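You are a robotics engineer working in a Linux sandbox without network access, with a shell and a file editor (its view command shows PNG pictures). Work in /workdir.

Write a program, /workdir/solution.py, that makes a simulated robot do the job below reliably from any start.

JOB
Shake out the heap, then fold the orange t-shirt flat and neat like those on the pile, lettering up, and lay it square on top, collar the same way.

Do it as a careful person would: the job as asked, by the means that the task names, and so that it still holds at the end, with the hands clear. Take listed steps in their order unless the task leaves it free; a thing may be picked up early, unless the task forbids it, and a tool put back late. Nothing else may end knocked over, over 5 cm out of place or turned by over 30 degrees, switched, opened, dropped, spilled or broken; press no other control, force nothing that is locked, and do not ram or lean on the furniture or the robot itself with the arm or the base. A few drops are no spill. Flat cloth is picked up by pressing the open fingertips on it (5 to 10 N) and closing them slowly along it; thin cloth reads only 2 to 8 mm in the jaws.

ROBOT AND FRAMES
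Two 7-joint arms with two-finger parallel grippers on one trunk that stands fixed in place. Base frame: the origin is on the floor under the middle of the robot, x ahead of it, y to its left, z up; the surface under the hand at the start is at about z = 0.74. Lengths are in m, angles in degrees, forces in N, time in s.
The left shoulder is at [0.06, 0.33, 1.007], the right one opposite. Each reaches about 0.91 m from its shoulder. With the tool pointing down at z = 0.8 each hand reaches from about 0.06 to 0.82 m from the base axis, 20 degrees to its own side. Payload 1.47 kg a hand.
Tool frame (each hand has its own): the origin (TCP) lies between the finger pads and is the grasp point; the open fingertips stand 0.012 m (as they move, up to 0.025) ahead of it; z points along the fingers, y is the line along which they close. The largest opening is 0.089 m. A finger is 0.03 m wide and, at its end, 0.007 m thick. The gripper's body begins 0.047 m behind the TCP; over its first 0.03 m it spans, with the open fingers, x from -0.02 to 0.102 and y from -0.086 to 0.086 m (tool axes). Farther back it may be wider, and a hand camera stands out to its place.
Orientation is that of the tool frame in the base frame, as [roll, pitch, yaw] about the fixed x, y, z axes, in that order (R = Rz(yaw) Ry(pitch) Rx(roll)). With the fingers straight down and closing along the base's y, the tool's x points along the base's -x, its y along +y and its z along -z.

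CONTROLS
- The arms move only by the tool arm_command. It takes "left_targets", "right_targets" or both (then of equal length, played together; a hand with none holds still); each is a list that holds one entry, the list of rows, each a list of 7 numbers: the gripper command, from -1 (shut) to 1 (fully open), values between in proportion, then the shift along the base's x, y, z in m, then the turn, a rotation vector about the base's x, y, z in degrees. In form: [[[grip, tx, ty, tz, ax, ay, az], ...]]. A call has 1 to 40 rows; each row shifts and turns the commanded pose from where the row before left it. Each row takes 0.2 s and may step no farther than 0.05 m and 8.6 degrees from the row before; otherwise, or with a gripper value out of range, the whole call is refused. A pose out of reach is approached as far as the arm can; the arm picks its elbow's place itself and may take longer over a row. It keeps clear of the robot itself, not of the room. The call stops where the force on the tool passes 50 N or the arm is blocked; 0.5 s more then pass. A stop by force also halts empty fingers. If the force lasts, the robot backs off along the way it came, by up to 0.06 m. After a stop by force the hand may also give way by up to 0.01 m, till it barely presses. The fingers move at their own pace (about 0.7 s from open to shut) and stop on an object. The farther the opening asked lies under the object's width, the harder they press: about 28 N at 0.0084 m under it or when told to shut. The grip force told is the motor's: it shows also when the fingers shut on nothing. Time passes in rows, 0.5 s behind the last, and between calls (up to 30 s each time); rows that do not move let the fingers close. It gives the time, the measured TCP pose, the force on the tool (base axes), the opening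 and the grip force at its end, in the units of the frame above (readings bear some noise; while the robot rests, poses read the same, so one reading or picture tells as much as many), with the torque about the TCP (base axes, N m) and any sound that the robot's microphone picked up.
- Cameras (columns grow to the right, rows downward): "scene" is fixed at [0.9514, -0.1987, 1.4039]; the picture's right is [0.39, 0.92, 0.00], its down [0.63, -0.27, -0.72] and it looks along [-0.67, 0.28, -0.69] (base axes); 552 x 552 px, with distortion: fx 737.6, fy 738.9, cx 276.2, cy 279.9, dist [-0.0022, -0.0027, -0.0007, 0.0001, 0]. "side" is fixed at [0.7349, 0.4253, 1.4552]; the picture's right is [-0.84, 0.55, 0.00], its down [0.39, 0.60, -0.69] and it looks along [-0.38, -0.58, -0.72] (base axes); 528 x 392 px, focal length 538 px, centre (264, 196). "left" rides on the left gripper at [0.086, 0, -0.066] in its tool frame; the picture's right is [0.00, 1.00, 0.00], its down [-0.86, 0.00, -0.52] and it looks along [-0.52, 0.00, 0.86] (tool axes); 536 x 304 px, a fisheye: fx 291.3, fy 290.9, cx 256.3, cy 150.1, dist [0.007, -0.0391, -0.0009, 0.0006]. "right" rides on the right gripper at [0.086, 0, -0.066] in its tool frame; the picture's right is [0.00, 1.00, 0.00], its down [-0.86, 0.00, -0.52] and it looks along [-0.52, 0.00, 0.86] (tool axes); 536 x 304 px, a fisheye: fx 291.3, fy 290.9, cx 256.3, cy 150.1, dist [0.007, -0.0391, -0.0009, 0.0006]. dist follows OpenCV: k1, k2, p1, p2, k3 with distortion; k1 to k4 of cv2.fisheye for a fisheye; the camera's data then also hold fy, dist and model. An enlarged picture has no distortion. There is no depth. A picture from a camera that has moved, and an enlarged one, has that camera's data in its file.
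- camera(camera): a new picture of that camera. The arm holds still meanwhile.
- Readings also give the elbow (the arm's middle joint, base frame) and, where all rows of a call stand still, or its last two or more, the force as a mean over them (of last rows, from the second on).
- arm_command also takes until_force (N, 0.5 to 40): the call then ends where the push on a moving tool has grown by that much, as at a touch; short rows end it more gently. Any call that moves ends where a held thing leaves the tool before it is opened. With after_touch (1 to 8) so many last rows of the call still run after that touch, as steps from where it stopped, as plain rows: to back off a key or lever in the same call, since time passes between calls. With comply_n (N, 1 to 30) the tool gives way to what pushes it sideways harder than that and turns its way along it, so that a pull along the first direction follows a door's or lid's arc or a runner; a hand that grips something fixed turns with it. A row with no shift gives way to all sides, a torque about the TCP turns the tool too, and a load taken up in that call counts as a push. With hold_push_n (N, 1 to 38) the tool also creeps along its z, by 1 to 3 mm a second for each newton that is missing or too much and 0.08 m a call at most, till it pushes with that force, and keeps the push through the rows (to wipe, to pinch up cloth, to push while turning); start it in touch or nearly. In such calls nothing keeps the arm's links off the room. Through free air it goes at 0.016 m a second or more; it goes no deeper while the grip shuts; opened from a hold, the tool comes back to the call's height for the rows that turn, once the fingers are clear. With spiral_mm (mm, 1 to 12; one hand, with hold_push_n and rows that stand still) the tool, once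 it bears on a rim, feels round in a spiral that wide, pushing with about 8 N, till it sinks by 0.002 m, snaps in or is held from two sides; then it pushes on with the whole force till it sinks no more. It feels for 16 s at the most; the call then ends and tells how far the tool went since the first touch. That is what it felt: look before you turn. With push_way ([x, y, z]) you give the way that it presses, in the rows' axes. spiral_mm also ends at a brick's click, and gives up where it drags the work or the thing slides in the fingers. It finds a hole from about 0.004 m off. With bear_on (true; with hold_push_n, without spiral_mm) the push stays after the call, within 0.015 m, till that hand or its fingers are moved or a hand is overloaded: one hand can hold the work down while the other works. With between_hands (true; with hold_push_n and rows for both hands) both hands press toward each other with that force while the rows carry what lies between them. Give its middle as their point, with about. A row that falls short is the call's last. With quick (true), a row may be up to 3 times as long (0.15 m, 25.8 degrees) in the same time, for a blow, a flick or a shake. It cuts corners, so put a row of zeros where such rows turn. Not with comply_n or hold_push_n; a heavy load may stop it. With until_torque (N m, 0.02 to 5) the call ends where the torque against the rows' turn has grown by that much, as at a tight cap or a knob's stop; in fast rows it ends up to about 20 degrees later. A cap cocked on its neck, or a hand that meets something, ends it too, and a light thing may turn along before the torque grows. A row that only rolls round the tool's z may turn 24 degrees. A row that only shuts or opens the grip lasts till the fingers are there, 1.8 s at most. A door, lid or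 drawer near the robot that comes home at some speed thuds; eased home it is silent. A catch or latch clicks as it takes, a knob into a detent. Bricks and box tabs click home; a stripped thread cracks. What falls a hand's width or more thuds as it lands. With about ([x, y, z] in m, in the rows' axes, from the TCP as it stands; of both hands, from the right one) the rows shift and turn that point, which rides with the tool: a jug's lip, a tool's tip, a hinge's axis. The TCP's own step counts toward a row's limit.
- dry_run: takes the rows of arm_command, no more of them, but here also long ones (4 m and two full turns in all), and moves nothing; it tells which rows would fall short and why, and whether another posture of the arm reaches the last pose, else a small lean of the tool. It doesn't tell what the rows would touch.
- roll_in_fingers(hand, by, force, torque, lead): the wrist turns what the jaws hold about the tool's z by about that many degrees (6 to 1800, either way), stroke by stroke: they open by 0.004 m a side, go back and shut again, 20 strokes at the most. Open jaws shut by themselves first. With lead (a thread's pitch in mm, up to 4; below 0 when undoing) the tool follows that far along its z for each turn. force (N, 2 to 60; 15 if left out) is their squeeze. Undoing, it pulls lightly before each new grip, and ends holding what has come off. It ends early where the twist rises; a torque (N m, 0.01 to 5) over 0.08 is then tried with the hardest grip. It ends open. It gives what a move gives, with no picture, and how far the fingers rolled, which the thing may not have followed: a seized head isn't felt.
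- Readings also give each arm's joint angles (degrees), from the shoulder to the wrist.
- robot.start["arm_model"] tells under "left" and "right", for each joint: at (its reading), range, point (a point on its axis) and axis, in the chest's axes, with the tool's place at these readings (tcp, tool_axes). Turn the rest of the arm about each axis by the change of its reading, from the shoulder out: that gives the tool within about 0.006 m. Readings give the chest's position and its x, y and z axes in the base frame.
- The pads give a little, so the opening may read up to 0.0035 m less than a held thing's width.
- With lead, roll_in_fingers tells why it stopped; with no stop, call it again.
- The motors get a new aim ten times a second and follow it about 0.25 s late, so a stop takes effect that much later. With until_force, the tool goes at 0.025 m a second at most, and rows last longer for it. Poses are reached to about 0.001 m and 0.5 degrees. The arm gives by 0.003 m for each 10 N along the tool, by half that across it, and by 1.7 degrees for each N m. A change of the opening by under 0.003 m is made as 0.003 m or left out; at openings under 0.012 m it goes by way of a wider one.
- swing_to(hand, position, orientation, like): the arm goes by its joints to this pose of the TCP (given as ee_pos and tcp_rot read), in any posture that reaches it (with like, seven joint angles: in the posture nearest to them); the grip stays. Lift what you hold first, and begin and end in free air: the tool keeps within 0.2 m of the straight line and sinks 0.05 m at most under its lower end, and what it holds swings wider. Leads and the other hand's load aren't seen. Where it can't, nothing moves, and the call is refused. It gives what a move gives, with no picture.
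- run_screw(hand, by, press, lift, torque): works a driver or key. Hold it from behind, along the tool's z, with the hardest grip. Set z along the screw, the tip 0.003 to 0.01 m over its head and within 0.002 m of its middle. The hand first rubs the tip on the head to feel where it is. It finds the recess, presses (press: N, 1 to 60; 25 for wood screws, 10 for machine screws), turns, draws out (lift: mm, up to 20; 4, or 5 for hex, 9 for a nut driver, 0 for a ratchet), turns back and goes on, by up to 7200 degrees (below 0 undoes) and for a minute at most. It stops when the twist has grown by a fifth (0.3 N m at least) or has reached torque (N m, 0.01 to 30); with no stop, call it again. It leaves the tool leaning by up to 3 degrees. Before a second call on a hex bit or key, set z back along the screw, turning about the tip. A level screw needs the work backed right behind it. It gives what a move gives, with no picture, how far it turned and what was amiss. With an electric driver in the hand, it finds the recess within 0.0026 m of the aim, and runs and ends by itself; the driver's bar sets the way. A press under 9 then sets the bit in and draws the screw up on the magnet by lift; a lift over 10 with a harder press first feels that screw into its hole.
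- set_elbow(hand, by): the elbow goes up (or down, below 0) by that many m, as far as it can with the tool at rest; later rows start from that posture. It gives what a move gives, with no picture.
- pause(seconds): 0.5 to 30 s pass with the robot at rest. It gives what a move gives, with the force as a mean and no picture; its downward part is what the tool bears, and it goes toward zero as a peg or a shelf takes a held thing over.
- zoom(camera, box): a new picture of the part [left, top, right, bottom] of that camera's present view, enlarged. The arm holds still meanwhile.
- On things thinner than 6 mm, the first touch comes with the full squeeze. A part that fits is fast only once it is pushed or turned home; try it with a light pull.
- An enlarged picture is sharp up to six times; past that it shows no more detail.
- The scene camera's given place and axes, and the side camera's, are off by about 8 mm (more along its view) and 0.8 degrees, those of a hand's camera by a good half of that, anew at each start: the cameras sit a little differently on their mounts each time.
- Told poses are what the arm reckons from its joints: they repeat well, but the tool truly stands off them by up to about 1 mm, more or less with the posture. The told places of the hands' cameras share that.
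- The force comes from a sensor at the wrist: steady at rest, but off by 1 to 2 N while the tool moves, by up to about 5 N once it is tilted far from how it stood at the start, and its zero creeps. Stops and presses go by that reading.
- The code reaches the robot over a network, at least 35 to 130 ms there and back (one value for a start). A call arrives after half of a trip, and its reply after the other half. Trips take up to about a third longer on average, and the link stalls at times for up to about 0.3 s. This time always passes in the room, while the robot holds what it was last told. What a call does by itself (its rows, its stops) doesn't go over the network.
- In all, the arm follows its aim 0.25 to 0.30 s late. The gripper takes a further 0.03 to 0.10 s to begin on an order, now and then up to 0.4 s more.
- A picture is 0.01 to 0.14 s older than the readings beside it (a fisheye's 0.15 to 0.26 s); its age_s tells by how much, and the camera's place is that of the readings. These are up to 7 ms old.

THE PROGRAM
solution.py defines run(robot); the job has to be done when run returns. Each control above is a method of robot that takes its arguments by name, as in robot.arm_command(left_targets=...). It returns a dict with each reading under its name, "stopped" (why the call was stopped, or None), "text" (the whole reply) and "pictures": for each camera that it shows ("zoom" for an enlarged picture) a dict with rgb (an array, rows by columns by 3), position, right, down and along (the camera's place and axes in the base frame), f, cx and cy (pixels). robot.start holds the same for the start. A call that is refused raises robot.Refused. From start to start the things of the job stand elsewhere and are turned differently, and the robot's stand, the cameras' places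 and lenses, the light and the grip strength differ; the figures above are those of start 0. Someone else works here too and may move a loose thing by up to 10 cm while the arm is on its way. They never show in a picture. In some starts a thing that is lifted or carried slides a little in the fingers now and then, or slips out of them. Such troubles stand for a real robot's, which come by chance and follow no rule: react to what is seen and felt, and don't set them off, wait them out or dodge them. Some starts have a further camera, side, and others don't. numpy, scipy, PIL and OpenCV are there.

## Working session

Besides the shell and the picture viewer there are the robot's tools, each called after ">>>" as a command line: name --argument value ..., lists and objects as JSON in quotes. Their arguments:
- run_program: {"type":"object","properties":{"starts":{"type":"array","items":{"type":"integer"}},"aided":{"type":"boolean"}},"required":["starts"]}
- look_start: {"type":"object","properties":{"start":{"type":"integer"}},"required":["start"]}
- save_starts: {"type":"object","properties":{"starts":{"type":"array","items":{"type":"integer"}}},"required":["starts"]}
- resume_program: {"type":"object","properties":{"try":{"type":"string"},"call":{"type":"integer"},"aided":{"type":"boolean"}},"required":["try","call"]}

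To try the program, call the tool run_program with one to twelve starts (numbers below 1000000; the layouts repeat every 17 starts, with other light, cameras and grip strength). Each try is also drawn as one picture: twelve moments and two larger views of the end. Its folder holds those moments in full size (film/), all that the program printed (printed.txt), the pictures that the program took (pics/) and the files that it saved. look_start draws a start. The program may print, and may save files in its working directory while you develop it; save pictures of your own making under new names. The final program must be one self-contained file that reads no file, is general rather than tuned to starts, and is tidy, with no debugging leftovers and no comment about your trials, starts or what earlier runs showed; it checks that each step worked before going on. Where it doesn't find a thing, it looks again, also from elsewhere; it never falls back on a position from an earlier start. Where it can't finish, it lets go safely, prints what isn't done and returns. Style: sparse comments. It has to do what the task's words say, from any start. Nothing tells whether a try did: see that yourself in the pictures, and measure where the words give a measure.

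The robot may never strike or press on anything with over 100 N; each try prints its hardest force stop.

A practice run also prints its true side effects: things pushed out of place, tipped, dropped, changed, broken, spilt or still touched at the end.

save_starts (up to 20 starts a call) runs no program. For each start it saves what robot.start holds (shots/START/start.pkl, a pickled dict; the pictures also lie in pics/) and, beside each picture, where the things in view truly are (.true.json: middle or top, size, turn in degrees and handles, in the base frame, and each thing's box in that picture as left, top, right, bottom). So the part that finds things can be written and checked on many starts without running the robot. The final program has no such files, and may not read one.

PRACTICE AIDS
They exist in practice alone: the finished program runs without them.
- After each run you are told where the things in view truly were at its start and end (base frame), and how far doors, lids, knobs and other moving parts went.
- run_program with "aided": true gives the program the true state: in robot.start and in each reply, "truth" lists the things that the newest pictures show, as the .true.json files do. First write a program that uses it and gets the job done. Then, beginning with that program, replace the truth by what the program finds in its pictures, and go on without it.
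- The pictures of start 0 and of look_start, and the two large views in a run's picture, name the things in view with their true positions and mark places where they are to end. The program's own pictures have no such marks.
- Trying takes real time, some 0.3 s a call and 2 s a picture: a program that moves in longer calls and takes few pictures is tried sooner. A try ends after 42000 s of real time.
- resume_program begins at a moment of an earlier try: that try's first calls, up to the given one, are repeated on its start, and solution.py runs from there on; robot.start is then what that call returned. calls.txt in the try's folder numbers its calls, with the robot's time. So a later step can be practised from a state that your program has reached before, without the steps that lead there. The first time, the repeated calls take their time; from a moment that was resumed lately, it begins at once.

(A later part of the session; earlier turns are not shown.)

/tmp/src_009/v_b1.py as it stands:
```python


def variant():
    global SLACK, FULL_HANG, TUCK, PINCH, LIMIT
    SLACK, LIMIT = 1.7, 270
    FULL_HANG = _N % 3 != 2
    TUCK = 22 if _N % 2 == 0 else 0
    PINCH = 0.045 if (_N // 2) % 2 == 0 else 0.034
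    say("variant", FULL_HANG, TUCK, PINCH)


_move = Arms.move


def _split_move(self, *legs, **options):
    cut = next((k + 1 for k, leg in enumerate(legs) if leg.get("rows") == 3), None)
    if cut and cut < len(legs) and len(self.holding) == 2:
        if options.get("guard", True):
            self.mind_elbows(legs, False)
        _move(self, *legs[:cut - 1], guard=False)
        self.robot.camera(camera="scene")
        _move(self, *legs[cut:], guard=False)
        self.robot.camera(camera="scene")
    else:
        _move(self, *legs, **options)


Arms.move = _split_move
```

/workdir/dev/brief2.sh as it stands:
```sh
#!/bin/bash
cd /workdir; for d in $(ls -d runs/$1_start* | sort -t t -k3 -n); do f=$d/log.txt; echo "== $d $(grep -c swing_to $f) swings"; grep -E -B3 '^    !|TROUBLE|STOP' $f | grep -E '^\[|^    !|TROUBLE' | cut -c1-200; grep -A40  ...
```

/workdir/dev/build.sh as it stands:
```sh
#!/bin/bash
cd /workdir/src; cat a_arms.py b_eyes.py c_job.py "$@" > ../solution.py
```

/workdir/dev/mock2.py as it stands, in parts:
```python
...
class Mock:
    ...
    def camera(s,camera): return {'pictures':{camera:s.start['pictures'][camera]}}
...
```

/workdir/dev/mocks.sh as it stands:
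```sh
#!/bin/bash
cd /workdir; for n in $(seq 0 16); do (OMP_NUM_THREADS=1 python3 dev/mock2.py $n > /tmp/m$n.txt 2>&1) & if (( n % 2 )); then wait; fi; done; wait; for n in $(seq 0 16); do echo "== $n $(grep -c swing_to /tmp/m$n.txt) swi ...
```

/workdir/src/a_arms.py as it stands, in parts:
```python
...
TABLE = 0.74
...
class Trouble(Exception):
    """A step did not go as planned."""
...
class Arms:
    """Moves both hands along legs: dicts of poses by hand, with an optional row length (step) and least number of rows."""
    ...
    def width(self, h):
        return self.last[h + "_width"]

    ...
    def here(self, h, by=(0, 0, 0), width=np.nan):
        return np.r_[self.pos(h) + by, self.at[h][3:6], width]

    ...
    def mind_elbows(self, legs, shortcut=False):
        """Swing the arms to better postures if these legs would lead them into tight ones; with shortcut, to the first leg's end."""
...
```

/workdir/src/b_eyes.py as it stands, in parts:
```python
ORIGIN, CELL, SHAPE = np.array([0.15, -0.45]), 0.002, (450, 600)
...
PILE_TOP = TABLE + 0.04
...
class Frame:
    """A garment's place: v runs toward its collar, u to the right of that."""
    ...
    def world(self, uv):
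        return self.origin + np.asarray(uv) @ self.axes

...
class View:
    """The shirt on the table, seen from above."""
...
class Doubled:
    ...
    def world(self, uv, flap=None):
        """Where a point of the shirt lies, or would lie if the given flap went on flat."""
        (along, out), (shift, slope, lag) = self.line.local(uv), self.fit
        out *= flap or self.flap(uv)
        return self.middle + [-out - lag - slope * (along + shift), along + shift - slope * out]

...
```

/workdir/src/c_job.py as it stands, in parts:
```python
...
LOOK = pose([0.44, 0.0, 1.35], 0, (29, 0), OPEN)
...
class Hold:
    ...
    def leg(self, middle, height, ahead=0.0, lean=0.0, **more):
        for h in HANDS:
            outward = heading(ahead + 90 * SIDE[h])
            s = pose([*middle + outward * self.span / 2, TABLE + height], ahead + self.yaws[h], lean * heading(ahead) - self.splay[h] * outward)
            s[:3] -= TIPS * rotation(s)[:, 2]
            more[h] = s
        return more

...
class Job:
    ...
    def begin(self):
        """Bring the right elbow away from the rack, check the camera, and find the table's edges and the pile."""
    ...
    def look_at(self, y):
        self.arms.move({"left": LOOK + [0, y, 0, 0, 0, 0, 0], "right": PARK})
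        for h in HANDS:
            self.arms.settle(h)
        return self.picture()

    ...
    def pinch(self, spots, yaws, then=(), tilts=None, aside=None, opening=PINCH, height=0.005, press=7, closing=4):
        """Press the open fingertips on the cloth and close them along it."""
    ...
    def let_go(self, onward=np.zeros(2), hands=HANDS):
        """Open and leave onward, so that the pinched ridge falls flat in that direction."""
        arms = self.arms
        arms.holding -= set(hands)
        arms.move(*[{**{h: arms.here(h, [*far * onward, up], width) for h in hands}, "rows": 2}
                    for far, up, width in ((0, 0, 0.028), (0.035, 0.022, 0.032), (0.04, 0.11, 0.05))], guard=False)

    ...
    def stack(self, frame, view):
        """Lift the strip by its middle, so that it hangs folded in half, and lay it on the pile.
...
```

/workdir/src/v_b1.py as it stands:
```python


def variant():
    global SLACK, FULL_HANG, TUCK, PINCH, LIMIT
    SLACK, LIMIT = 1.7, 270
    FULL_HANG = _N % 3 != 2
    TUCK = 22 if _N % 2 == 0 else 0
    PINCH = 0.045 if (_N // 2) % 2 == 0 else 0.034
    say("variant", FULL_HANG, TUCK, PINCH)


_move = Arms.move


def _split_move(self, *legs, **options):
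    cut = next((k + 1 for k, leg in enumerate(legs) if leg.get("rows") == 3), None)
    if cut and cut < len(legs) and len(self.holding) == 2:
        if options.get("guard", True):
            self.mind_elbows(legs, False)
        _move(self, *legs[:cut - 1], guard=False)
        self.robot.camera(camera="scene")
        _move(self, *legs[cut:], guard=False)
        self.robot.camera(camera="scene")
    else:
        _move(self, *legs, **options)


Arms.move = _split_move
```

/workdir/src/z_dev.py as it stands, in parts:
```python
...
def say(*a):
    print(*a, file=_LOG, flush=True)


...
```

```bash
cd /workdir && cat > src/v_ghost.py <<'EOF'


def ghost(robot):
    global TABLE, PILE_TOP, GRIP, SPLAY
    job = Job(robot)
    job.begin()
    job.look_at(0)
    job.find_pile = lambda *a: job.arms.move({"left": LOOK + [0, job.pile.frame.origin[1], 0, 0, 0, 0, 0]})
    TABLE += 0.1
    PILE_TOP += 0.1
    GRIP, SPLAY = [(0.06, 30), (0.06, 30), (0.05, 30), (0.06, 20)][_N % 4]
    Arms.width = lambda self, h: 0.004
    move = Arms.move

    def m(self, *legs, **o):
        if "hold_push_n" in o:
            move(self, legs[1], guard=False)
            self.robot.camera(camera="scene")
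        else:
            move(self, *legs, **o)
    Arms.move = m

    def stop(onward):
        robot.camera(camera="scene")
        raise Enough
    job.let_go = stop
    collar = 1 if _N in (0, 1, 2, 3, 6, 7) else -1
    say("variant", GRIP, SPLAY, collar)
    job.stack(Frame([0.545, job.centre], 90 * collar + 3), View.__new__(View).__class__ and type("V", (), {"cloth": np.zeros(SHAPE, bool)}))


_run = ghost
EOF
dev/build.sh z_dev.py v_ghost.py; for n in 0 5 9; do OMP_NUM_THREADS=1 python3 dev/mock2.py $n 2>&1 | tail -22 | cut -c1-220; done
```

```text
variant 0.06 30 1
> stack ('Frame', [0.545, -0.006], 93.0) <class 'solution.V'>
[18 t=15.4] arm_command 4 {} 
    l p=[0.44, 0.363, 1.35] w=0.0890 f=[0, 0, 0] q=[21, -25, -16, 84, -9, 90, 3] room 0.127
    r p=[0.64, -0.3, 1.12] w=0.0890 f=[0, 0, 0] q=[39, 42, -75, 55, 42, 106, -16] room 0.039 gap 0.514
> pinch {'left': [0.475, -0.01], 'right': [0.605, -0.003]} {'left': 3.0, 'right': 13.0}
[19 t=16.9] swing_to 0 {'hand': 'right'} 
    l p=[0.44, 0.363, 1.35] w=0.0890 f=[0, 0, 0] q=[21, -25, -16, 84, -9, 90, 3] room 0.127
    r p=[0.605, -0.003, 0.946] w=0.0890 f=[0, 0, 0] q=[19, 36, 18, 72, -11, 74, 24] room 0.041 gap 0.377
[20 t=18.9] arm_command 7 {} 
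    l p=[0.478, -0.01, 0.865] w=0.0880 f=[0, 0, 0] q=[23, 13, 21, 126, -55, 32, 91] room 0.065
    r p=[0.605, -0.003, 0.861] w=0.0880 f=[0, 0, 0] q=[19, 39, 17, 80, -12, 62, 25] room 0.052 gap 0.028
[21 t=20.3] arm_command 4 {} 
    l p=[0.478, -0.01, 0.865] w=0.0040 f=[0, 0, 0] q=[23, 13, 21, 126, -55, 32, 91] room 0.065
    r p=[0.605, -0.003, 0.861] w=0.0040 f=[0, 0, 0] q=[19, 39, 17, 80, -12, 62, 25] room 0.052 gap 0.028
[22 t=20.3] camera scene []
[23 t=25.7] arm_command 24 {} 
    l p=[0.418, 0.436, 0.92] w=0.0040 f=[0, 0, 0] q=[29, -8, -59, 131, 21, 70, -129] room 0.138
    r p=[0.418, 0.303, 0.924] w=0.0040 f=[0, 0, 0] q=[56, 49, 8, 56, -7, 65, 143] room 0.041 gap 0.111
[24 t=25.7] camera scene []
TIME UP
cpu 4.9599199295043945
    r p=[0.64, -0.3, 1.12] w=0.0890 f=[0, 0, 0] q=[39, 42, -75, 55, 42, 106, -16] room 0.039 gap 0.175
[16 t=12.5] zoom left []
variant 0.06 30 -1
> stack ('Frame', [0.545, -0.019], -87.0) <class 'solution.V'>
[17 t=13.9] arm_command 4 {} 
    l p=[0.44, 0.37, 1.35] w=0.0890 f=[0, 0, 0] q=[36, -27, -24, 84, -16, 92, 7] room 0.126
    r p=[0.64, -0.3, 1.12] w=0.0890 f=[0, 0, 0] q=[39, 42, -75, 55, 42, 106, -16] room 0.039 gap 0.521
> pinch {'left': [0.605, -0.016], 'right': [0.475, -0.023]} {'left': 3.0, 'right': 3.0}
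[18 t=16.3] arm_command 9 {} 
    l p=[0.605, -0.016, 0.861] w=0.0880 f=[0, 0, 0] q=[41, 41, -12, 77, 9, 63, 31] room 0.104
    r p=[0.478, -0.023, 0.865] w=0.0880 f=[0, 0, 0] q=[124, 61, -85, 131, 74, 38, -7] room 0.020 gap 0.058
[19 t=17.7] arm_command 4 {} 
    l p=[0.605, -0.016, 0.861] w=0.0040 f=[0, 0, 0] q=[41, 41, -12, 77, 9, 63, 31] room 0.104
    r p=[0.478, -0.023, 0.865] w=0.0040 f=[0, 0, 0] q=[124, 61, -85, 131, 74, 38, -7] room 0.020 gap 0.058
[20 t=17.7] camera scene []
[21 t=23.3] arm_command 25 {} 
    l p=[0.397, 0.399, 0.924] w=0.0040 f=[0, 0, 0] q=[22, -26, -32, 145, -16, 58, 110] room 0.098
    r p=[0.439, 0.273, 0.92] w=0.0040 f=[0, 0, 0] q=[81, 50, -49, 73, 68, 69, -87] room 0.083 gap 0.094
    ! right row 13 fast joint [ -3.   3.  10.  -3.  33.  -8. -39.]
[22 t=23.3] camera scene []
TIME UP
cpu 2.20397686958313
    l p=[0.44, -0.0, 1.35] w=0.0890 f=[0, 0, 0] q=[38, 6, 17, 55, -26, 98, 46] room 0.038
    r p=[0.64, -0.3, 1.12] w=0.0890 f=[0, 0, 0] q=[39, 42, -75, 55, 42, 106, -16] room 0.039 gap 0.175
[16 t=12.5] zoom left []
variant 0.06 30 -1
> stack ('Frame', [0.545, -0.071], -87.0) <class 'solution.V'>
[17 t=13.7] arm_command 3 {} 
    l p=[0.44, 0.316, 1.35] w=0.0890 f=[0, 0, 0] q=[25, -24, -12, 85, -11, 91, 9] room 0.128
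    r p=[0.64, -0.3, 1.12] w=0.0890 f=[0, 0, 0] q=[39, 42, -75, 55, 42, 106, -16] room 0.039 gap 0.469
> pinch {'left': [0.605, -0.067], 'right': [0.475, -0.074]} {'left': 3.0, 'right': 3.0}
[18 t=16.1] arm_command 9 {} 
    l p=[0.605, -0.068, 0.861] w=0.0880 f=[0, 0, 0] q=[35, 48, 2, 64, -2, 68, 40] room 0.067
    r p=[0.478, -0.074, 0.865] w=0.0880 f=[0, 0, 0] q=[125, 58, -87, 137, 77, 36, -16] room 0.028 gap 0.077
[19 t=17.5] arm_command 4 {} 
    l p=[0.605, -0.068, 0.861] w=0.0040 f=[0, 0, 0] q=[35, 48, 2, 64, -2, 68, 40] room 0.067
    r p=[0.478, -0.074, 0.865] w=0.0040 f=[0, 0, 0] q=[125, 58, -87, 137, 77, 36, -16] room 0.028 gap 0.077
[20 t=17.5] camera scene []
[21 t=22.3] arm_command 21 {} 
    l p=[0.344, 0.392, 0.924] w=0.0040 f=[0, 0, 0] q=[8, -36, -19, 154, -13, 60, 77] room 0.071
    r p=[0.318, 0.262, 0.92] w=0.0040 f=[0, 0, 0] q=[121, 40, -66, 105, 70, 43, -57] room 0.054 gap 0.094
[22 t=22.3] camera scene []
TIME UP
cpu 2.1095967292785645
```

>>> run_program --starts '[0,1,2,3,4,5,6,7,8,9,10,11]' --aided true

```text
start 0: the program ran to its end; ended at 38 s after 18 calls; force stops 0; side effects: none; picture: runs/010_start0/film.png
truly, at the start (base frame, m): orange t-shirt middle [0.559, 0.04, 0.775], its own corners (two of the hem, then the upper outer ends) [[0.64, 0.036, 0.742], [0.564, 0.017, 0.741], [0.542, 0.138, 0.741], [0.62, -0.033, 0.743]], the middle of its top edge [0.468, 0.093, 0.741], 17% lying open; folded orange t-shirt middle [0.516, 0.367, 0.771], turned -92.0 degrees; folded orange t-shirt middle [0.522, 0.367, 0.75], turned -93.0 degrees
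truly, at the end (base frame, m): orange t-shirt middle [0.559, 0.04, 0.775], its own corners (two of the hem, then the upper outer ends) [[0.64, 0.036, 0.742], [0.564, 0.017, 0.741], [0.542, 0.138, 0.741], [0.62, -0.033, 0.743]], the middle of its top edge [0.468, 0.093, 0.741], 17% lying open; folded orange t-shirt middle [0.516, 0.367, 0.771], turned -92.0 degrees; folded orange t-shirt middle [0.522, 0.367, 0.75], turned -93.0 degrees

start 1: the program ran to its end; ended at 36 s after 18 calls; force stops 0; side effects: none; picture: runs/010_start1/film.png
truly, at the start (base frame, m): orange t-shirt middle [0.559, 0.04, 0.775], its own corners (two of the hem, then the upper outer ends) [[0.64, 0.035, 0.742], [0.564, 0.017, 0.741], [0.542, 0.138, 0.741], [0.62, -0.033, 0.743]], the middle of its top edge [0.468, 0.093, 0.741], 17% lying open; folded orange t-shirt middle [0.512, 0.411, 0.771], turned -84.0 degrees; folded orange t-shirt middle [0.522, 0.418, 0.75], turned -85.0 degrees
truly, at the end (base frame, m): orange t-shirt middle [0.559, 0.04, 0.775], its own corners (two of the hem, then the upper outer ends) [[0.64, 0.035, 0.742], [0.564, 0.017, 0.741], [0.542, 0.138, 0.741], [0.62, -0.033, 0.743]], the middle of its top edge [0.468, 0.093, 0.741], 17% lying open; folded orange t-shirt middle [0.512, 0.411, 0.771], turned -84.0 degrees; folded orange t-shirt middle [0.522, 0.418, 0.75], turned -85.0 degrees

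start 2: the program ran to its end; ended at 35 s after 17 calls; force stops 0; side effects: none; picture: runs/010_start2/film.png
truly, at the start (base frame, m): orange t-shirt middle [0.559, 0.04, 0.775], its own corners (two of the hem, then the upper outer ends) [[0.64, 0.035, 0.742], [0.564, 0.017, 0.741], [0.542, 0.138, 0.741], [0.62, -0.033, 0.743]], the middle of its top edge [0.468, 0.093, 0.741], 17% lying open
truly, at the end (base frame, m): orange t-shirt middle [0.559, 0.04, 0.775], its own corners (two of the hem, then the upper outer ends) [[0.64, 0.035, 0.742], [0.564, 0.017, 0.741], [0.542, 0.138, 0.741], [0.62, -0.033, 0.743]], the middle of its top edge [0.468, 0.093, 0.741], 17% lying open; folded orange t-shirt middle [0.517, 0.414, 0.771], turned -107.0 degrees; folded orange t-shirt middle [0.523, 0.411, 0.75], turned -108.0 degrees

start 3: the program ran to its end; ended at 32 s after 17 calls; force stops 0; side effects: none; picture: runs/010_start3/film.png
truly, at the start (base frame, m): orange t-shirt middle [0.559, 0.04, 0.775], its own corners (two of the hem, then the upper outer ends) [[0.64, 0.035, 0.742], [0.564, 0.017, 0.741], [0.542, 0.138, 0.741], [0.62, -0.033, 0.743]], the middle of its top edge [0.468, 0.093, 0.741], 17% lying open; folded orange t-shirt middle [0.522, 0.354, 0.771], turned -85.0 degrees; folded orange t-shirt middle [0.532, 0.36, 0.75], turned -87.0 degrees
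truly, at the end (base frame, m): orange t-shirt middle [0.559, 0.04, 0.775], its own corners (two of the hem, then the upper outer ends) [[0.64, 0.035, 0.742], [0.564, 0.017, 0.741], [0.542, 0.138, 0.741], [0.62, -0.033, 0.743]], the middle of its top edge [0.468, 0.093, 0.741], 17% lying open; folded orange t-shirt middle [0.522, 0.354, 0.771], turned -85.0 degrees; folded orange t-shirt middle [0.532, 0.36, 0.75], turned -87.0 degrees

start 4: the program ran to its end; ended at 30 s after 16 calls; force stops 0; side effects: none; picture: runs/010_start4/film.png
truly, at the start (base frame, m): orange t-shirt middle [0.559, 0.04, 0.775], its own corners (two of the hem, then the upper outer ends) [[0.64, 0.035, 0.742], [0.564, 0.017, 0.741], [0.542, 0.138, 0.741], [0.62, -0.033, 0.743]], the middle of its top edge [0.468, 0.093, 0.741], 17% lying open; folded orange t-shirt middle [0.494, 0.378, 0.771], turned -68.0 degrees; folded orange t-shirt middle [0.501, 0.383, 0.75], turned -69.0 degrees
truly, at the end (base frame, m): orange t-shirt middle [0.559, 0.04, 0.775], its own corners (two of the hem, then the upper outer ends) [[0.64, 0.035, 0.742], [0.564, 0.017, 0.741], [0.542, 0.138, 0.741], [0.62, -0.033, 0.743]], the middle of its top edge [0.468, 0.093, 0.741], 17% lying open; folded orange t-shirt middle [0.494, 0.378, 0.771], turned -68.0 degrees; folded orange t-shirt middle [0.501, 0.383, 0.75], turned -69.0 degrees

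start 5: the program ran to its end; ended at 32 s after 16 calls; force stops 0; side effects: none; picture: runs/010_start5/film.png
truly, at the start (base frame, m): orange t-shirt middle [0.559, 0.04, 0.775], its own corners (two of the hem, then the upper outer ends) [[0.64, 0.036, 0.742], [0.564, 0.017, 0.741], [0.542, 0.138, 0.741], [0.62, -0.033, 0.743]], the middle of its top edge [0.468, 0.093, 0.741], 17% lying open; folded orange t-shirt middle [0.504, 0.374, 0.771], turned -71.0 degrees; folded orange t-shirt middle [0.511, 0.382, 0.75], turned -73.0 degrees
truly, at the end (base frame, m): orange t-shirt middle [0.559, 0.04, 0.775], its own corners (two of the hem, then the upper outer ends) [[0.64, 0.036, 0.742], [0.564, 0.017, 0.741], [0.542, 0.138, 0.741], [0.62, -0.033, 0.743]], the middle of its top edge [0.468, 0.093, 0.741], 17% lying open; folded orange t-shirt middle [0.504, 0.374, 0.771], turned -71.0 degrees; folded orange t-shirt middle [0.511, 0.382, 0.75], turned -73.0 degrees

start 6: the program ran to its end; ended at 36 s after 17 calls; force stops 0; side effects: none; picture: runs/010_start6/film.png
truly, at the start (base frame, m): orange t-shirt middle [0.527, 0.01, 0.775], its own corners (two of the hem, then the upper outer ends) [[0.446, 0.015, 0.742], [0.522, 0.033, 0.741], [0.544, -0.088, 0.741], [0.466, 0.083, 0.743]], the middle of its top edge [0.618, -0.043, 0.741], 17% lying open; folded orange t-shirt middle [0.451, 0.353, 0.771], turned -116.0 degrees; folded orange t-shirt middle [0.457, 0.356, 0.75], turned -117.0 degrees
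truly, at the end (base frame, m): orange t-shirt middle [0.528, 0.01, 0.774], its own corners (two of the hem, then the upper outer ends) [[0.446, 0.015, 0.742], [0.522, 0.033, 0.741], [0.544, -0.088, 0.741], [0.466, 0.083, 0.743]], the middle of its top edge [0.618, -0.043, 0.741], 17% lying open; folded orange t-shirt middle [0.451, 0.353, 0.771], turned -116.0 degrees; folded orange t-shirt middle [0.457, 0.356, 0.75], turned -117.0 degrees

start 7: the program ran to its end; ended at 33 s after 17 calls; force stops 0; side effects: none; picture: runs/010_start7/film.png
truly, at the start (base frame, m): orange t-shirt middle [0.527, 0.01, 0.775], its own corners (two of the hem, then the upper outer ends) [[0.446, 0.015, 0.742], [0.522, 0.033, 0.741], [0.544, -0.088, 0.741], [0.466, 0.083, 0.743]], the middle of its top edge [0.618, -0.043, 0.741], 17% lying open; folded orange t-shirt middle [0.437, 0.335, 0.771], turned -89.0 degrees; folded orange t-shirt middle [0.443, 0.337, 0.75], turned -90.0 degrees
truly, at the end (base frame, m): orange t-shirt middle [0.527, 0.01, 0.775], its own corners (two of the hem, then the upper outer ends) [[0.446, 0.015, 0.742], [0.522, 0.033, 0.741], [0.544, -0.088, 0.741], [0.466, 0.083, 0.743]], the middle of its top edge [0.618, -0.043, 0.741], 17% lying open; folded orange t-shirt middle [0.437, 0.335, 0.771], turned -89.0 degrees; folded orange t-shirt middle [0.443, 0.337, 0.75], turned -90.0 degrees

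start 8: the program ran to its end; ended at 29 s after 16 calls; force stops 0; side effects: none; picture: runs/010_start8/film.png
truly, at the start (base frame, m): orange t-shirt middle [0.527, 0.01, 0.775], its own corners (two of the hem, then the upper outer ends) [[0.446, 0.015, 0.742], [0.522, 0.033, 0.741], [0.544, -0.088, 0.741], [0.466, 0.083, 0.743]], the middle of its top edge [0.618, -0.043, 0.741], 17% lying open; folded orange t-shirt middle [0.39, 0.35, 0.771], turned -93.0 degrees; folded orange t-shirt middle [0.396, 0.349, 0.75], turned -95.0 degrees
truly, at the end (base frame, m): orange t-shirt middle [0.527, 0.01, 0.775], its own corners (two of the hem, then the upper outer ends) [[0.446, 0.015, 0.742], [0.522, 0.033, 0.741], [0.544, -0.088, 0.741], [0.466, 0.083, 0.743]], the middle of its top edge [0.618, -0.043, 0.741], 17% lying open; folded orange t-shirt middle [0.39, 0.35, 0.771], turned -93.0 degrees; folded orange t-shirt middle [0.396, 0.349, 0.75], turned -95.0 degrees

start 9: the program ran to its end; ended at 30 s after 16 calls; force stops 0; side effects: none; picture: runs/010_start9/film.png
truly, at the start (base frame, m): orange t-shirt middle [0.527, 0.01, 0.775], its own corners (two of the hem, then the upper outer ends) [[0.446, 0.015, 0.742], [0.522, 0.033, 0.741], [0.544, -0.088, 0.741], [0.466, 0.083, 0.743]], the middle of its top edge [0.618, -0.043, 0.741], 17% lying open; folded orange t-shirt middle [0.419, 0.319, 0.771], turned -105.0 degrees; folded orange t-shirt middle [0.426, 0.314, 0.75], turned -106.0 degrees
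truly, at the end (base frame, m): orange t-shirt middle [0.527, 0.01, 0.775], its own corners (two of the hem, then the upper outer ends) [[0.446, 0.015, 0.742], [0.522, 0.033, 0.741], [0.544, -0.088, 0.741], [0.466, 0.083, 0.743]], the middle of its top edge [0.618, -0.043, 0.741], 17% lying open; folded orange t-shirt middle [0.419, 0.319, 0.771], turned -105.0 degrees; folded orange t-shirt middle [0.426, 0.314, 0.75], turned -106.0 degrees

start 10: the program ran to its end; ended at 26 s after 16 calls; force stops 0; side effects: none; picture: runs/010_start10/film.png
truly, at the start (base frame, m): orange t-shirt middle [0.559, 0.04, 0.775], its own corners (two of the hem, then the upper outer ends) [[0.64, 0.035, 0.742], [0.564, 0.017, 0.741], [0.542, 0.138, 0.741], [0.62, -0.033, 0.743]], the middle of its top edge [0.468, 0.093, 0.741], 17% lying open; folded orange t-shirt middle [0.53, 0.368, 0.771], turned -96.0 degrees; folded orange t-shirt middle [0.536, 0.364, 0.75], turned -97.0 degrees
truly, at the end (base frame, m): orange t-shirt middle [0.559, 0.04, 0.775], its own corners (two of the hem, then the upper outer ends) [[0.64, 0.035, 0.742], [0.564, 0.017, 0.741], [0.542, 0.138, 0.741], [0.62, -0.033, 0.743]], the middle of its top edge [0.468, 0.093, 0.741], 17% lying open; folded orange t-shirt middle [0.53, 0.368, 0.771], turned -96.0 degrees; folded orange t-shirt middle [0.536, 0.364, 0.75], turned -97.0 degrees

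start 11: the program ran to its end; ended at 28 s after 16 calls; force stops 0; side effects: none; picture: runs/010_start11/film.png
truly, at the start (base frame, m): orange t-shirt middle [0.527, 0.01, 0.775], its own corners (two of the hem, then the upper outer ends) [[0.446, 0.015, 0.742], [0.522, 0.033, 0.741], [0.544, -0.088, 0.741], [0.466, 0.083, 0.743]], the middle of its top edge [0.618, -0.043, 0.741], 17% lying open; folded orange t-shirt middle [0.435, 0.34, 0.771], turned -78.0 degrees; folded orange t-shirt middle [0.443, 0.349, 0.75], turned -79.0 degrees
truly, at the end (base frame, m): orange t-shirt middle [0.527, 0.01, 0.775], its own corners (two of the hem, then the upper outer ends) [[0.446, 0.015, 0.742], [0.522, 0.033, 0.741], [0.544, -0.088, 0.741], [0.466, 0.083, 0.743]], the middle of its top edge [0.618, -0.043, 0.741], 17% lying open; folded orange t-shirt middle [0.435, 0.34, 0.771], turned -78.0 degrees; folded orange t-shirt middle [0.443, 0.349, 0.75], turned -79.0 degrees
```

```bash
cd /workdir; dev/brief2.sh 010 | head -60; grep -h -E 'variant' runs/010_start*/log.txt | head -12; tail -32 runs/010_start0/log.txt | cut -c1-220; grep -c . runs/010_start*/log.txt; for n in 0 1 2 3 4 5 6 7 8 9 10 11; do tail -1 runs/010_start$n/log.txt; done
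```

```text
== runs/010_start0 3 swings
== runs/010_start1 3 swings
== runs/010_start2 2 swings
== runs/010_start3 2 swings
== runs/010_start4 1 swings
== runs/010_start5 1 swings
== runs/010_start6 2 swings
== runs/010_start7 2 swings
== runs/010_start8 1 swings
== runs/010_start9 1 swings
== runs/010_start10 1 swings
== runs/010_start11 1 swings
variant 0.06 30 1
variant 0.06 30 1
variant 0.05 30 -1
variant 0.06 20 -1
variant 0.05 30 1
variant 0.06 20 1
variant 0.06 30 -1
variant 0.06 30 -1
variant 0.05 30 1
variant 0.06 20 1
variant 0.06 30 -1
variant 0.06 30 -1
    l p=[0.44, 0.357, 1.35] w=0.0888 f=[-0.3, -0.3, 0.1] q=[61, -33, -31, 83, -31, 97, 18] room 0.124
    r p=[0.64, -0.3, 1.12] w=0.0888 f=[-0.2, -0.2, 0.1] q=[39, 42, -76, 55, 43, 106, -16] room 0.039 gap 0.508
[8 t=14.8] swing_to 0 {'hand': 'left'} 
    l p=[0.44, 0.357, 1.35] w=0.0888 f=[-0.4, -0.4, 0.2] q=[22, -25, -16, 85, -10, 90, 4] room 0.128
    r p=[0.64, -0.3, 1.12] w=0.0888 f=[-0.4, -0.1, 0.1] q=[39, 42, -76, 55, 43, 106, -16] room 0.039 gap 0.508
[9 t=14.8] zoom left [([[0.64, 0.036, 0.742], [0.564, 0.017, 0.741], [0.542, 0.138, 0.741], [0.62, -0.033, 0.743]], [0.468, 0.093, 0.741], 0.17)]
  = Pile {'frame': ('Frame', [0.515, 0.364], 0.0), 'width': 0.204, 'length': 0.234, 'whole': np.True_, 'corners': [[0.39, 0.254], [0.64, 0.254], [0.64, 0.474], [0.39, 0.474]]}
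[10 t=17.6] arm_command 4 {} 
    l p=[0.44, 0.001, 1.351] w=0.0888 f=[-0.3, -0.5, 0.3] q=[33, 6, 23, 54, -27, 99, 46] room 0.035
    r p=[0.64, -0.299, 1.12] w=0.0888 f=[0.2, -0.2, 0.4] q=[39, 42, -75, 55, 43, 106, -17] room 0.039 gap 0.176
[11 t=17.6] zoom left [([[0.64, 0.036, 0.742], [0.564, 0.017, 0.741], [0.542, 0.138, 0.741], [0.62, -0.033, 0.743]], [0.468, 0.093, 0.741], 0.17)]
variant 0.06 30 1
> stack ('Frame', [0.545, -0.007], 93.0) <class '<run_path>.V'>
[12 t=19.3] arm_command 4 {} 
    l p=[0.439, 0.366, 1.35] w=0.0888 f=[-0.2, -0.4, 0.4] q=[19, -25, -15, 85, -8, 90, 2] room 0.128
    r p=[0.64, -0.299, 1.12] w=0.0888 f=[-0.1, -0.2, 0.3] q=[39, 42, -75, 55, 43, 106, -17] room 0.039 gap 0.517
> pinch {'left': [0.475, -0.011], 'right': [0.605, -0.004]} {'left': 3.0, 'right': 13.0}
[13 t=24.4] swing_to 0 {'hand': 'right'} 
    l p=[0.439, 0.364, 1.35] w=0.0888 f=[-0.6, -0.3, 0.0] q=[19, -25, -15, 85, -8, 90, 2] room 0.128
    r p=[0.605, -0.004, 0.946] w=0.0888 f=[0.1, -0.1, 0.1] q=[19, 36, 17, 72, -10, 74, 23] room 0.041 gap 0.380
[14 t=28.3] arm_command 7 {} 
    l p=[0.479, -0.012, 0.865] w=0.0888 f=[-0.7, -0.7, 0.4] q=[21, 13, 24, 126, -56, 33, 92] room 0.068
    r p=[0.605, -0.003, 0.861] w=0.0888 f=[0.2, 0.1, 0.1] q=[19, 39, 16, 80, -11, 62, 24] room 0.051 gap 0.025
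[15 t=31.1] arm_command 4 {} 
    l p=[0.479, -0.013, 0.864] w=0.0000 f=[-0.4, -0.7, 0.1] q=[21, 14, 24, 126, -55, 32, 91] room 0.067
    r p=[0.604, -0.003, 0.861] w=0.0000 f=[0.0, 0.1, -0.1] q=[19, 39, 16, 81, -11, 62, 24] room 0.051 gap 0.024
[16 t=31.1] camera scene [([[0.64, 0.036, 0.742], [0.564, 0.017, 0.741], [0.542, 0.138, 0.741], [0.62, -0.033, 0.743]], [0.468, 0.093, 0.741], 0.17)]
[17 t=37.5] arm_command 24 {} 
    l p=[0.427, 0.438, 0.92] w=0.0000 f=[1.0, -0.1, 0.8] q=[26, -4, -56, 129, 24, 71, -132] room 0.130
    r p=[0.429, 0.304, 0.924] w=0.0000 f=[-0.1, 0.2, 0.2] q=[57, 50, 6, 54, -6, 64, 142] room 0.037 gap 0.113
[18 t=37.5] camera scene [([[0.64, 0.036, 0.742], [0.564, 0.017, 0.741], [0.542, 0.138, 0.741], [0.62, -0.033, 0.743]], [0.468, 0.093, 0.741], 0.17)]
TIME UP
runs/010_start0/log.txt:51
runs/010_start1/log.txt:51
runs/010_start10/log.txt:45
runs/010_start11/log.txt:45
runs/010_start2/log.txt:48
runs/010_start3/log.txt:48
runs/010_start4/log.txt:45
runs/010_start5/log.txt:45
runs/010_start6/log.txt:48
runs/010_start7/log.txt:48
runs/010_start8/log.txt:45
runs/010_start9/log.txt:45
TIME UP
TIME UP
TIME UP
TIME UP
TIME UP
TIME UP
TIME UP
TIME UP
TIME UP
TIME UP
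TIME UP
TIME UP
```

```bash
cd /workdir && python3 dev/sheet.py 4 450 runs/010_start0/pics/*scene.png runs/010_start4/pics/*scene.png runs/010_start6/pics/*scene.png runs/010_start9/pics/*scene.png; ls runs/010_start0/pics; cat dev/sheet.py
```

```text
000_left.json
000_left.png
000_right.json
000_right.png
000_scene.json
000_scene.png
000_side.json
000_side.png
005_zoom.json
005_zoom.png
007_zoom.json
007_zoom.png
011_zoom.json
011_zoom.png
013_zoom.json
013_zoom.png
020_scene.json
020_scene.png
023_scene.json
023_scene.png
import sys,glob,os
sys.path.insert(0,'/workdir/dev')
from vis import *
def sheet(paths,n=4,w=380,name='t'):
    ims=[]
    for p in paths:
        im=cv2.imread(p)[...,::-1]
        s=w/im.shape[1]; im=cv2.resize(im,None,fx=s,fy=s,interpolation=cv2.INTER_AREA).copy()
        cv2.putText(im,p.split('/')[-3].replace('start','s')+' '+os.path.basename(p)[:-4],(3,14),0,0.45,(0,255,255),1)
        ims.append(im)
    save(name,tile(ims,n))
if __name__=='__main__':
    n,w=int(sys.argv[1]),int(sys.argv[2]); sheet(sys.argv[3:],n,w)
```

View /workdir/v/t.png

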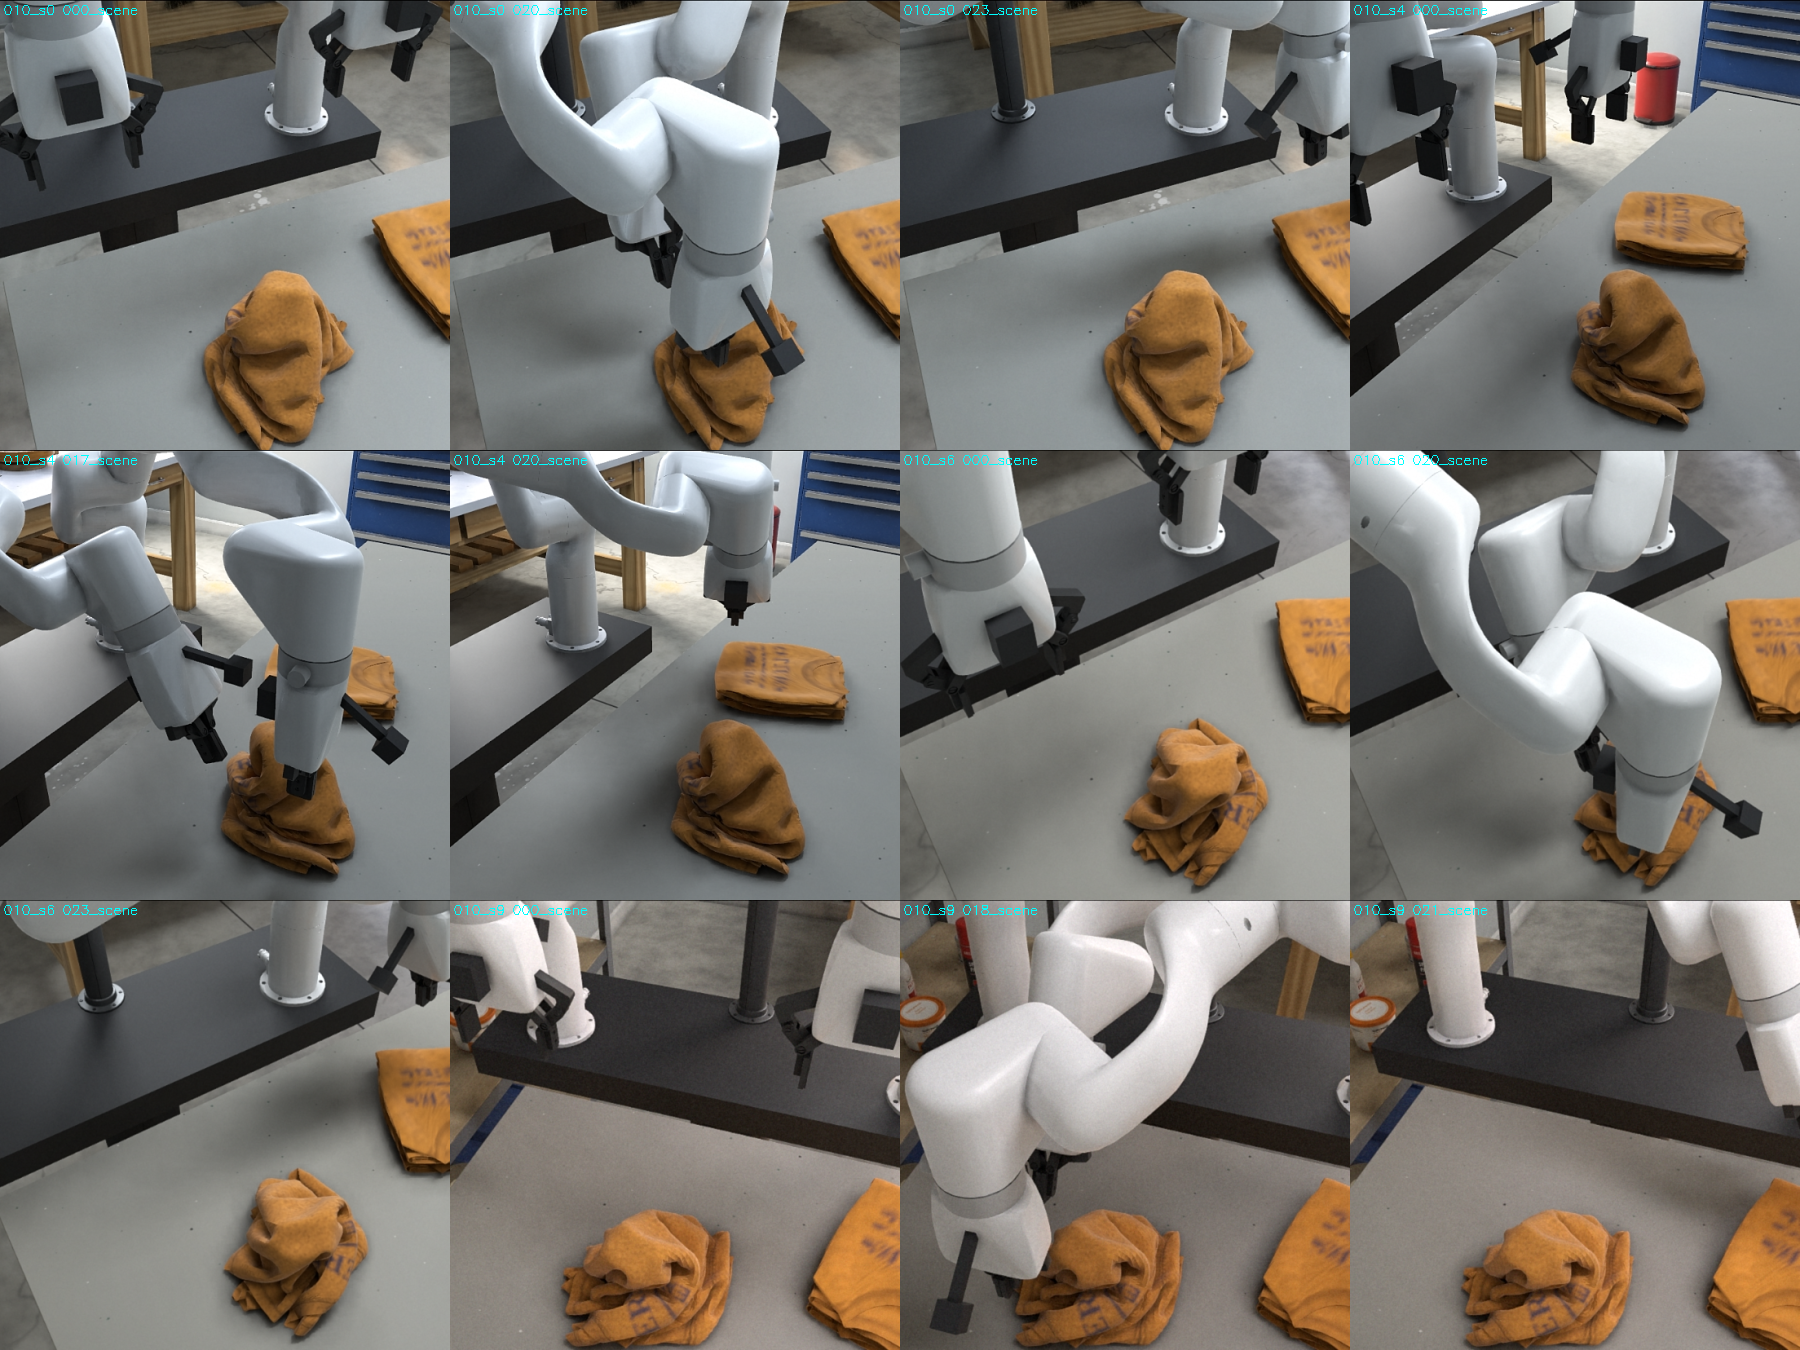

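```bash
cd /workdir && rm src/v_b1.py && cat > src/v_b2.py <<'EOF'


def variant():
    global GRIP, GATHER, PRESS, CLOSING, NUDGE, LIMIT
    LIMIT = 255
    GRIP, GATHER, PRESS, CLOSING = [(0.06, 0.088, 7, 4), (0.06, 0.088, 10, 10), (0.052, 0.065, 10, 8)][_N % 3]
    NUDGE = (0.002, 0, 0) if _N % 2 else (0, 0, 0)
    say("variant", GRIP, GATHER, PRESS, CLOSING, NUDGE)


_move = Arms.move


def snap(robot):
    for c in ("scene", "side"):
        if c in robot.start["pictures"]:
            robot.camera(camera=c)


def _split_move(self, *legs, **options):
    cut = next((k + 1 for k, leg in enumerate(legs) if leg.get("rows") == 3), None)
    if cut and cut < len(legs) and len(self.holding) == 2:
        if options.get("guard", True):
            self.mind_elbows(legs, False)
        _move(self, *legs[:cut - 1], guard=False)
        snap(self.robot)
        _move(self, *legs[cut:], guard=False)
        snap(self.robot)
    else:
        _move(self, *legs, **options)


Arms.move = _split_move
_stack = Job.stack


def _stack_then_test(self, frame, view):
    failed = None
    try:
        _stack(self, frame, view)
    except Trouble as t:
        if not self.on_pile:
            raise
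        failed = t
    snap(self.robot)
    say("STACKED", failed)
    if failed is None and _N % 4:
        raise Enough
    recipes = [(0.046, 7, 4), (0.088, 7, 4), (0.088, 10, 10), (0.088, 4, 4), (0.065, 10, 8), (0.088, 18, 6)]
    a, pile = self.arms, self.pile.frame
    for k, uv in enumerate([(-0.06, -0.06), (0.06, -0.06)]):
        opening, press, closing = recipes[(_N + 3 * k) % 6]
        try:
            self.pinch({"left": pile.world(uv)}, {"left": pile.angle + 90}, opening=opening, press=press, closing=closing, height=PILE_TOP - TABLE + 0.02)
            before = a.width("left")
            a.move({"left": a.here("left", [0, 0, 0.04]), "rows": 3}, guard=False)
            say("TEST", opening, press, closing, before, a.width("left"))
            a.move({"left": a.here("left", [0, 0, -0.035])}, guard=False)
        except Trouble as t:
            say("TEST", opening, press, closing, t)
        self.let_go(hands=["left"])
    raise Trouble("redo")


Job.stack = _stack_then_test
EOF
dev/build.sh z_dev.py v_b2.py y_mock.py; for n in 0 1 8; do OMP_NUM_THREADS=1 python3 dev/mock2.py $n 2>&1 | grep -v '^    [lr] ' | grep -E 'variant|TEST|STACKED|TROUBLE|!|Error|TIME|Trouble' | cut -c1-200; done; dev/build.sh z_dev.py v_b2.py
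```

```text
variant 0.06 0.088 7 4 (0, 0, 0)
STACKED None
TEST 0.046 7 4 0.004 0.004
TEST 0.088 4 4 0.004 0.004
    raise Trouble("redo")
solution.Trouble: redo
variant 0.06 0.088 10 10 (0.002, 0, 0)
    ! ELBOW row 5 [-0.06 -0.11  1.21] [-0.04 -0.07  1.1 ] [ 120.   74. -110.  145.   68.   82.   63.]
STACKED None
TIME UP
variant 0.052 0.065 10 8 (0, 0, 0)
    ! ELBOW row 5 [ 0.19 -0.39  1.29] [ 0.19 -0.28  1.27] [ 36.  18. -35.  75.  11.  90.  10.]
STACKED None
    ! left row 0 fast joint [ -5. -14.  -2.  25.   7. -10.   7.]
TEST 0.088 10 10 0.004 0.004
TEST 0.088 18 6 0.004 0.004
    raise Trouble("redo")
solution.Trouble: redo
```

```bash
cd /workdir && dev/build.sh z_dev.py y_mock.py; dev/mocks.sh 2>&1 | cut -c1-150 | head -80
```

```text
== 0 6 swings [78 t=126.8] zoom left [] cpu 14.455482721328735
== 1 7 swings [79 t=129.3] zoom left [] cpu 13.678945541381836
[55 t=93.5] arm_command 6 {} 
    ! ELBOW row 5 [-0.06 -0.11  1.21] [-0.04 -0.07  1.1 ] [ 120.   74. -110.  145.   68.   82.   63.]
== 2 4 swings [70 t=113.4] zoom left [] cpu 12.40035605430603
== 3 3 swings [69 t=111.1] zoom left [] cpu 12.00540542602539
== 4 5 swings [77 t=125.5] zoom left [] cpu 13.780214071273804
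== 5 6 swings [78 t=127.2] zoom left [] cpu 14.395051956176758
== 6 4 swings [66 t=111.8] zoom left [] cpu 14.08991289138794
== 7 4 swings [70 t=112.4] zoom left [] cpu 12.964993238449097
== 8 5 swings [77 t=125.9] zoom left [] cpu 14.835412979125977
== 9 3 swings [75 t=123.3] zoom left [] cpu 12.445753812789917
[68 t=111.5] arm_command 9 {} 
    ! ELBOW row 7 [ 0.01 -0.08  1.2 ] [-0.03 -0.06  1.09] [119.  71. -80. 134.  94.  42. -22.]
== 10 4 swings [70 t=112.8] zoom left [] cpu 13.531488180160522
== 11 4 swings [70 t=113.0] zoom left [] cpu 13.844598770141602
== 12 5 swings [73 t=123.9] zoom left [] cpu 13.92301082611084
== 13 5 swings [73 t=124.7] zoom left [] cpu 12.455173254013062
[53 t=92.9] arm_command 6 {} 
    ! ELBOW row 5 [-0.06 -0.11  1.21] [-0.04 -0.07  1.1 ] [ 120.   74. -110.  145.   68.   82.   62.]
== 14 4 swings [66 t=111.4] zoom left [] cpu 13.28774881362915
== 15 4 swings [70 t=113.0] zoom left [] cpu 12.913323163986206
== 16 5 swings [77 t=125.7] zoom left [] cpu 14.478981733322144
```

```bash
cd /workdir && dev/build.sh z_dev.py v_b2.py; cp -r src /tmp/src_011
```

```text
(no output)
```

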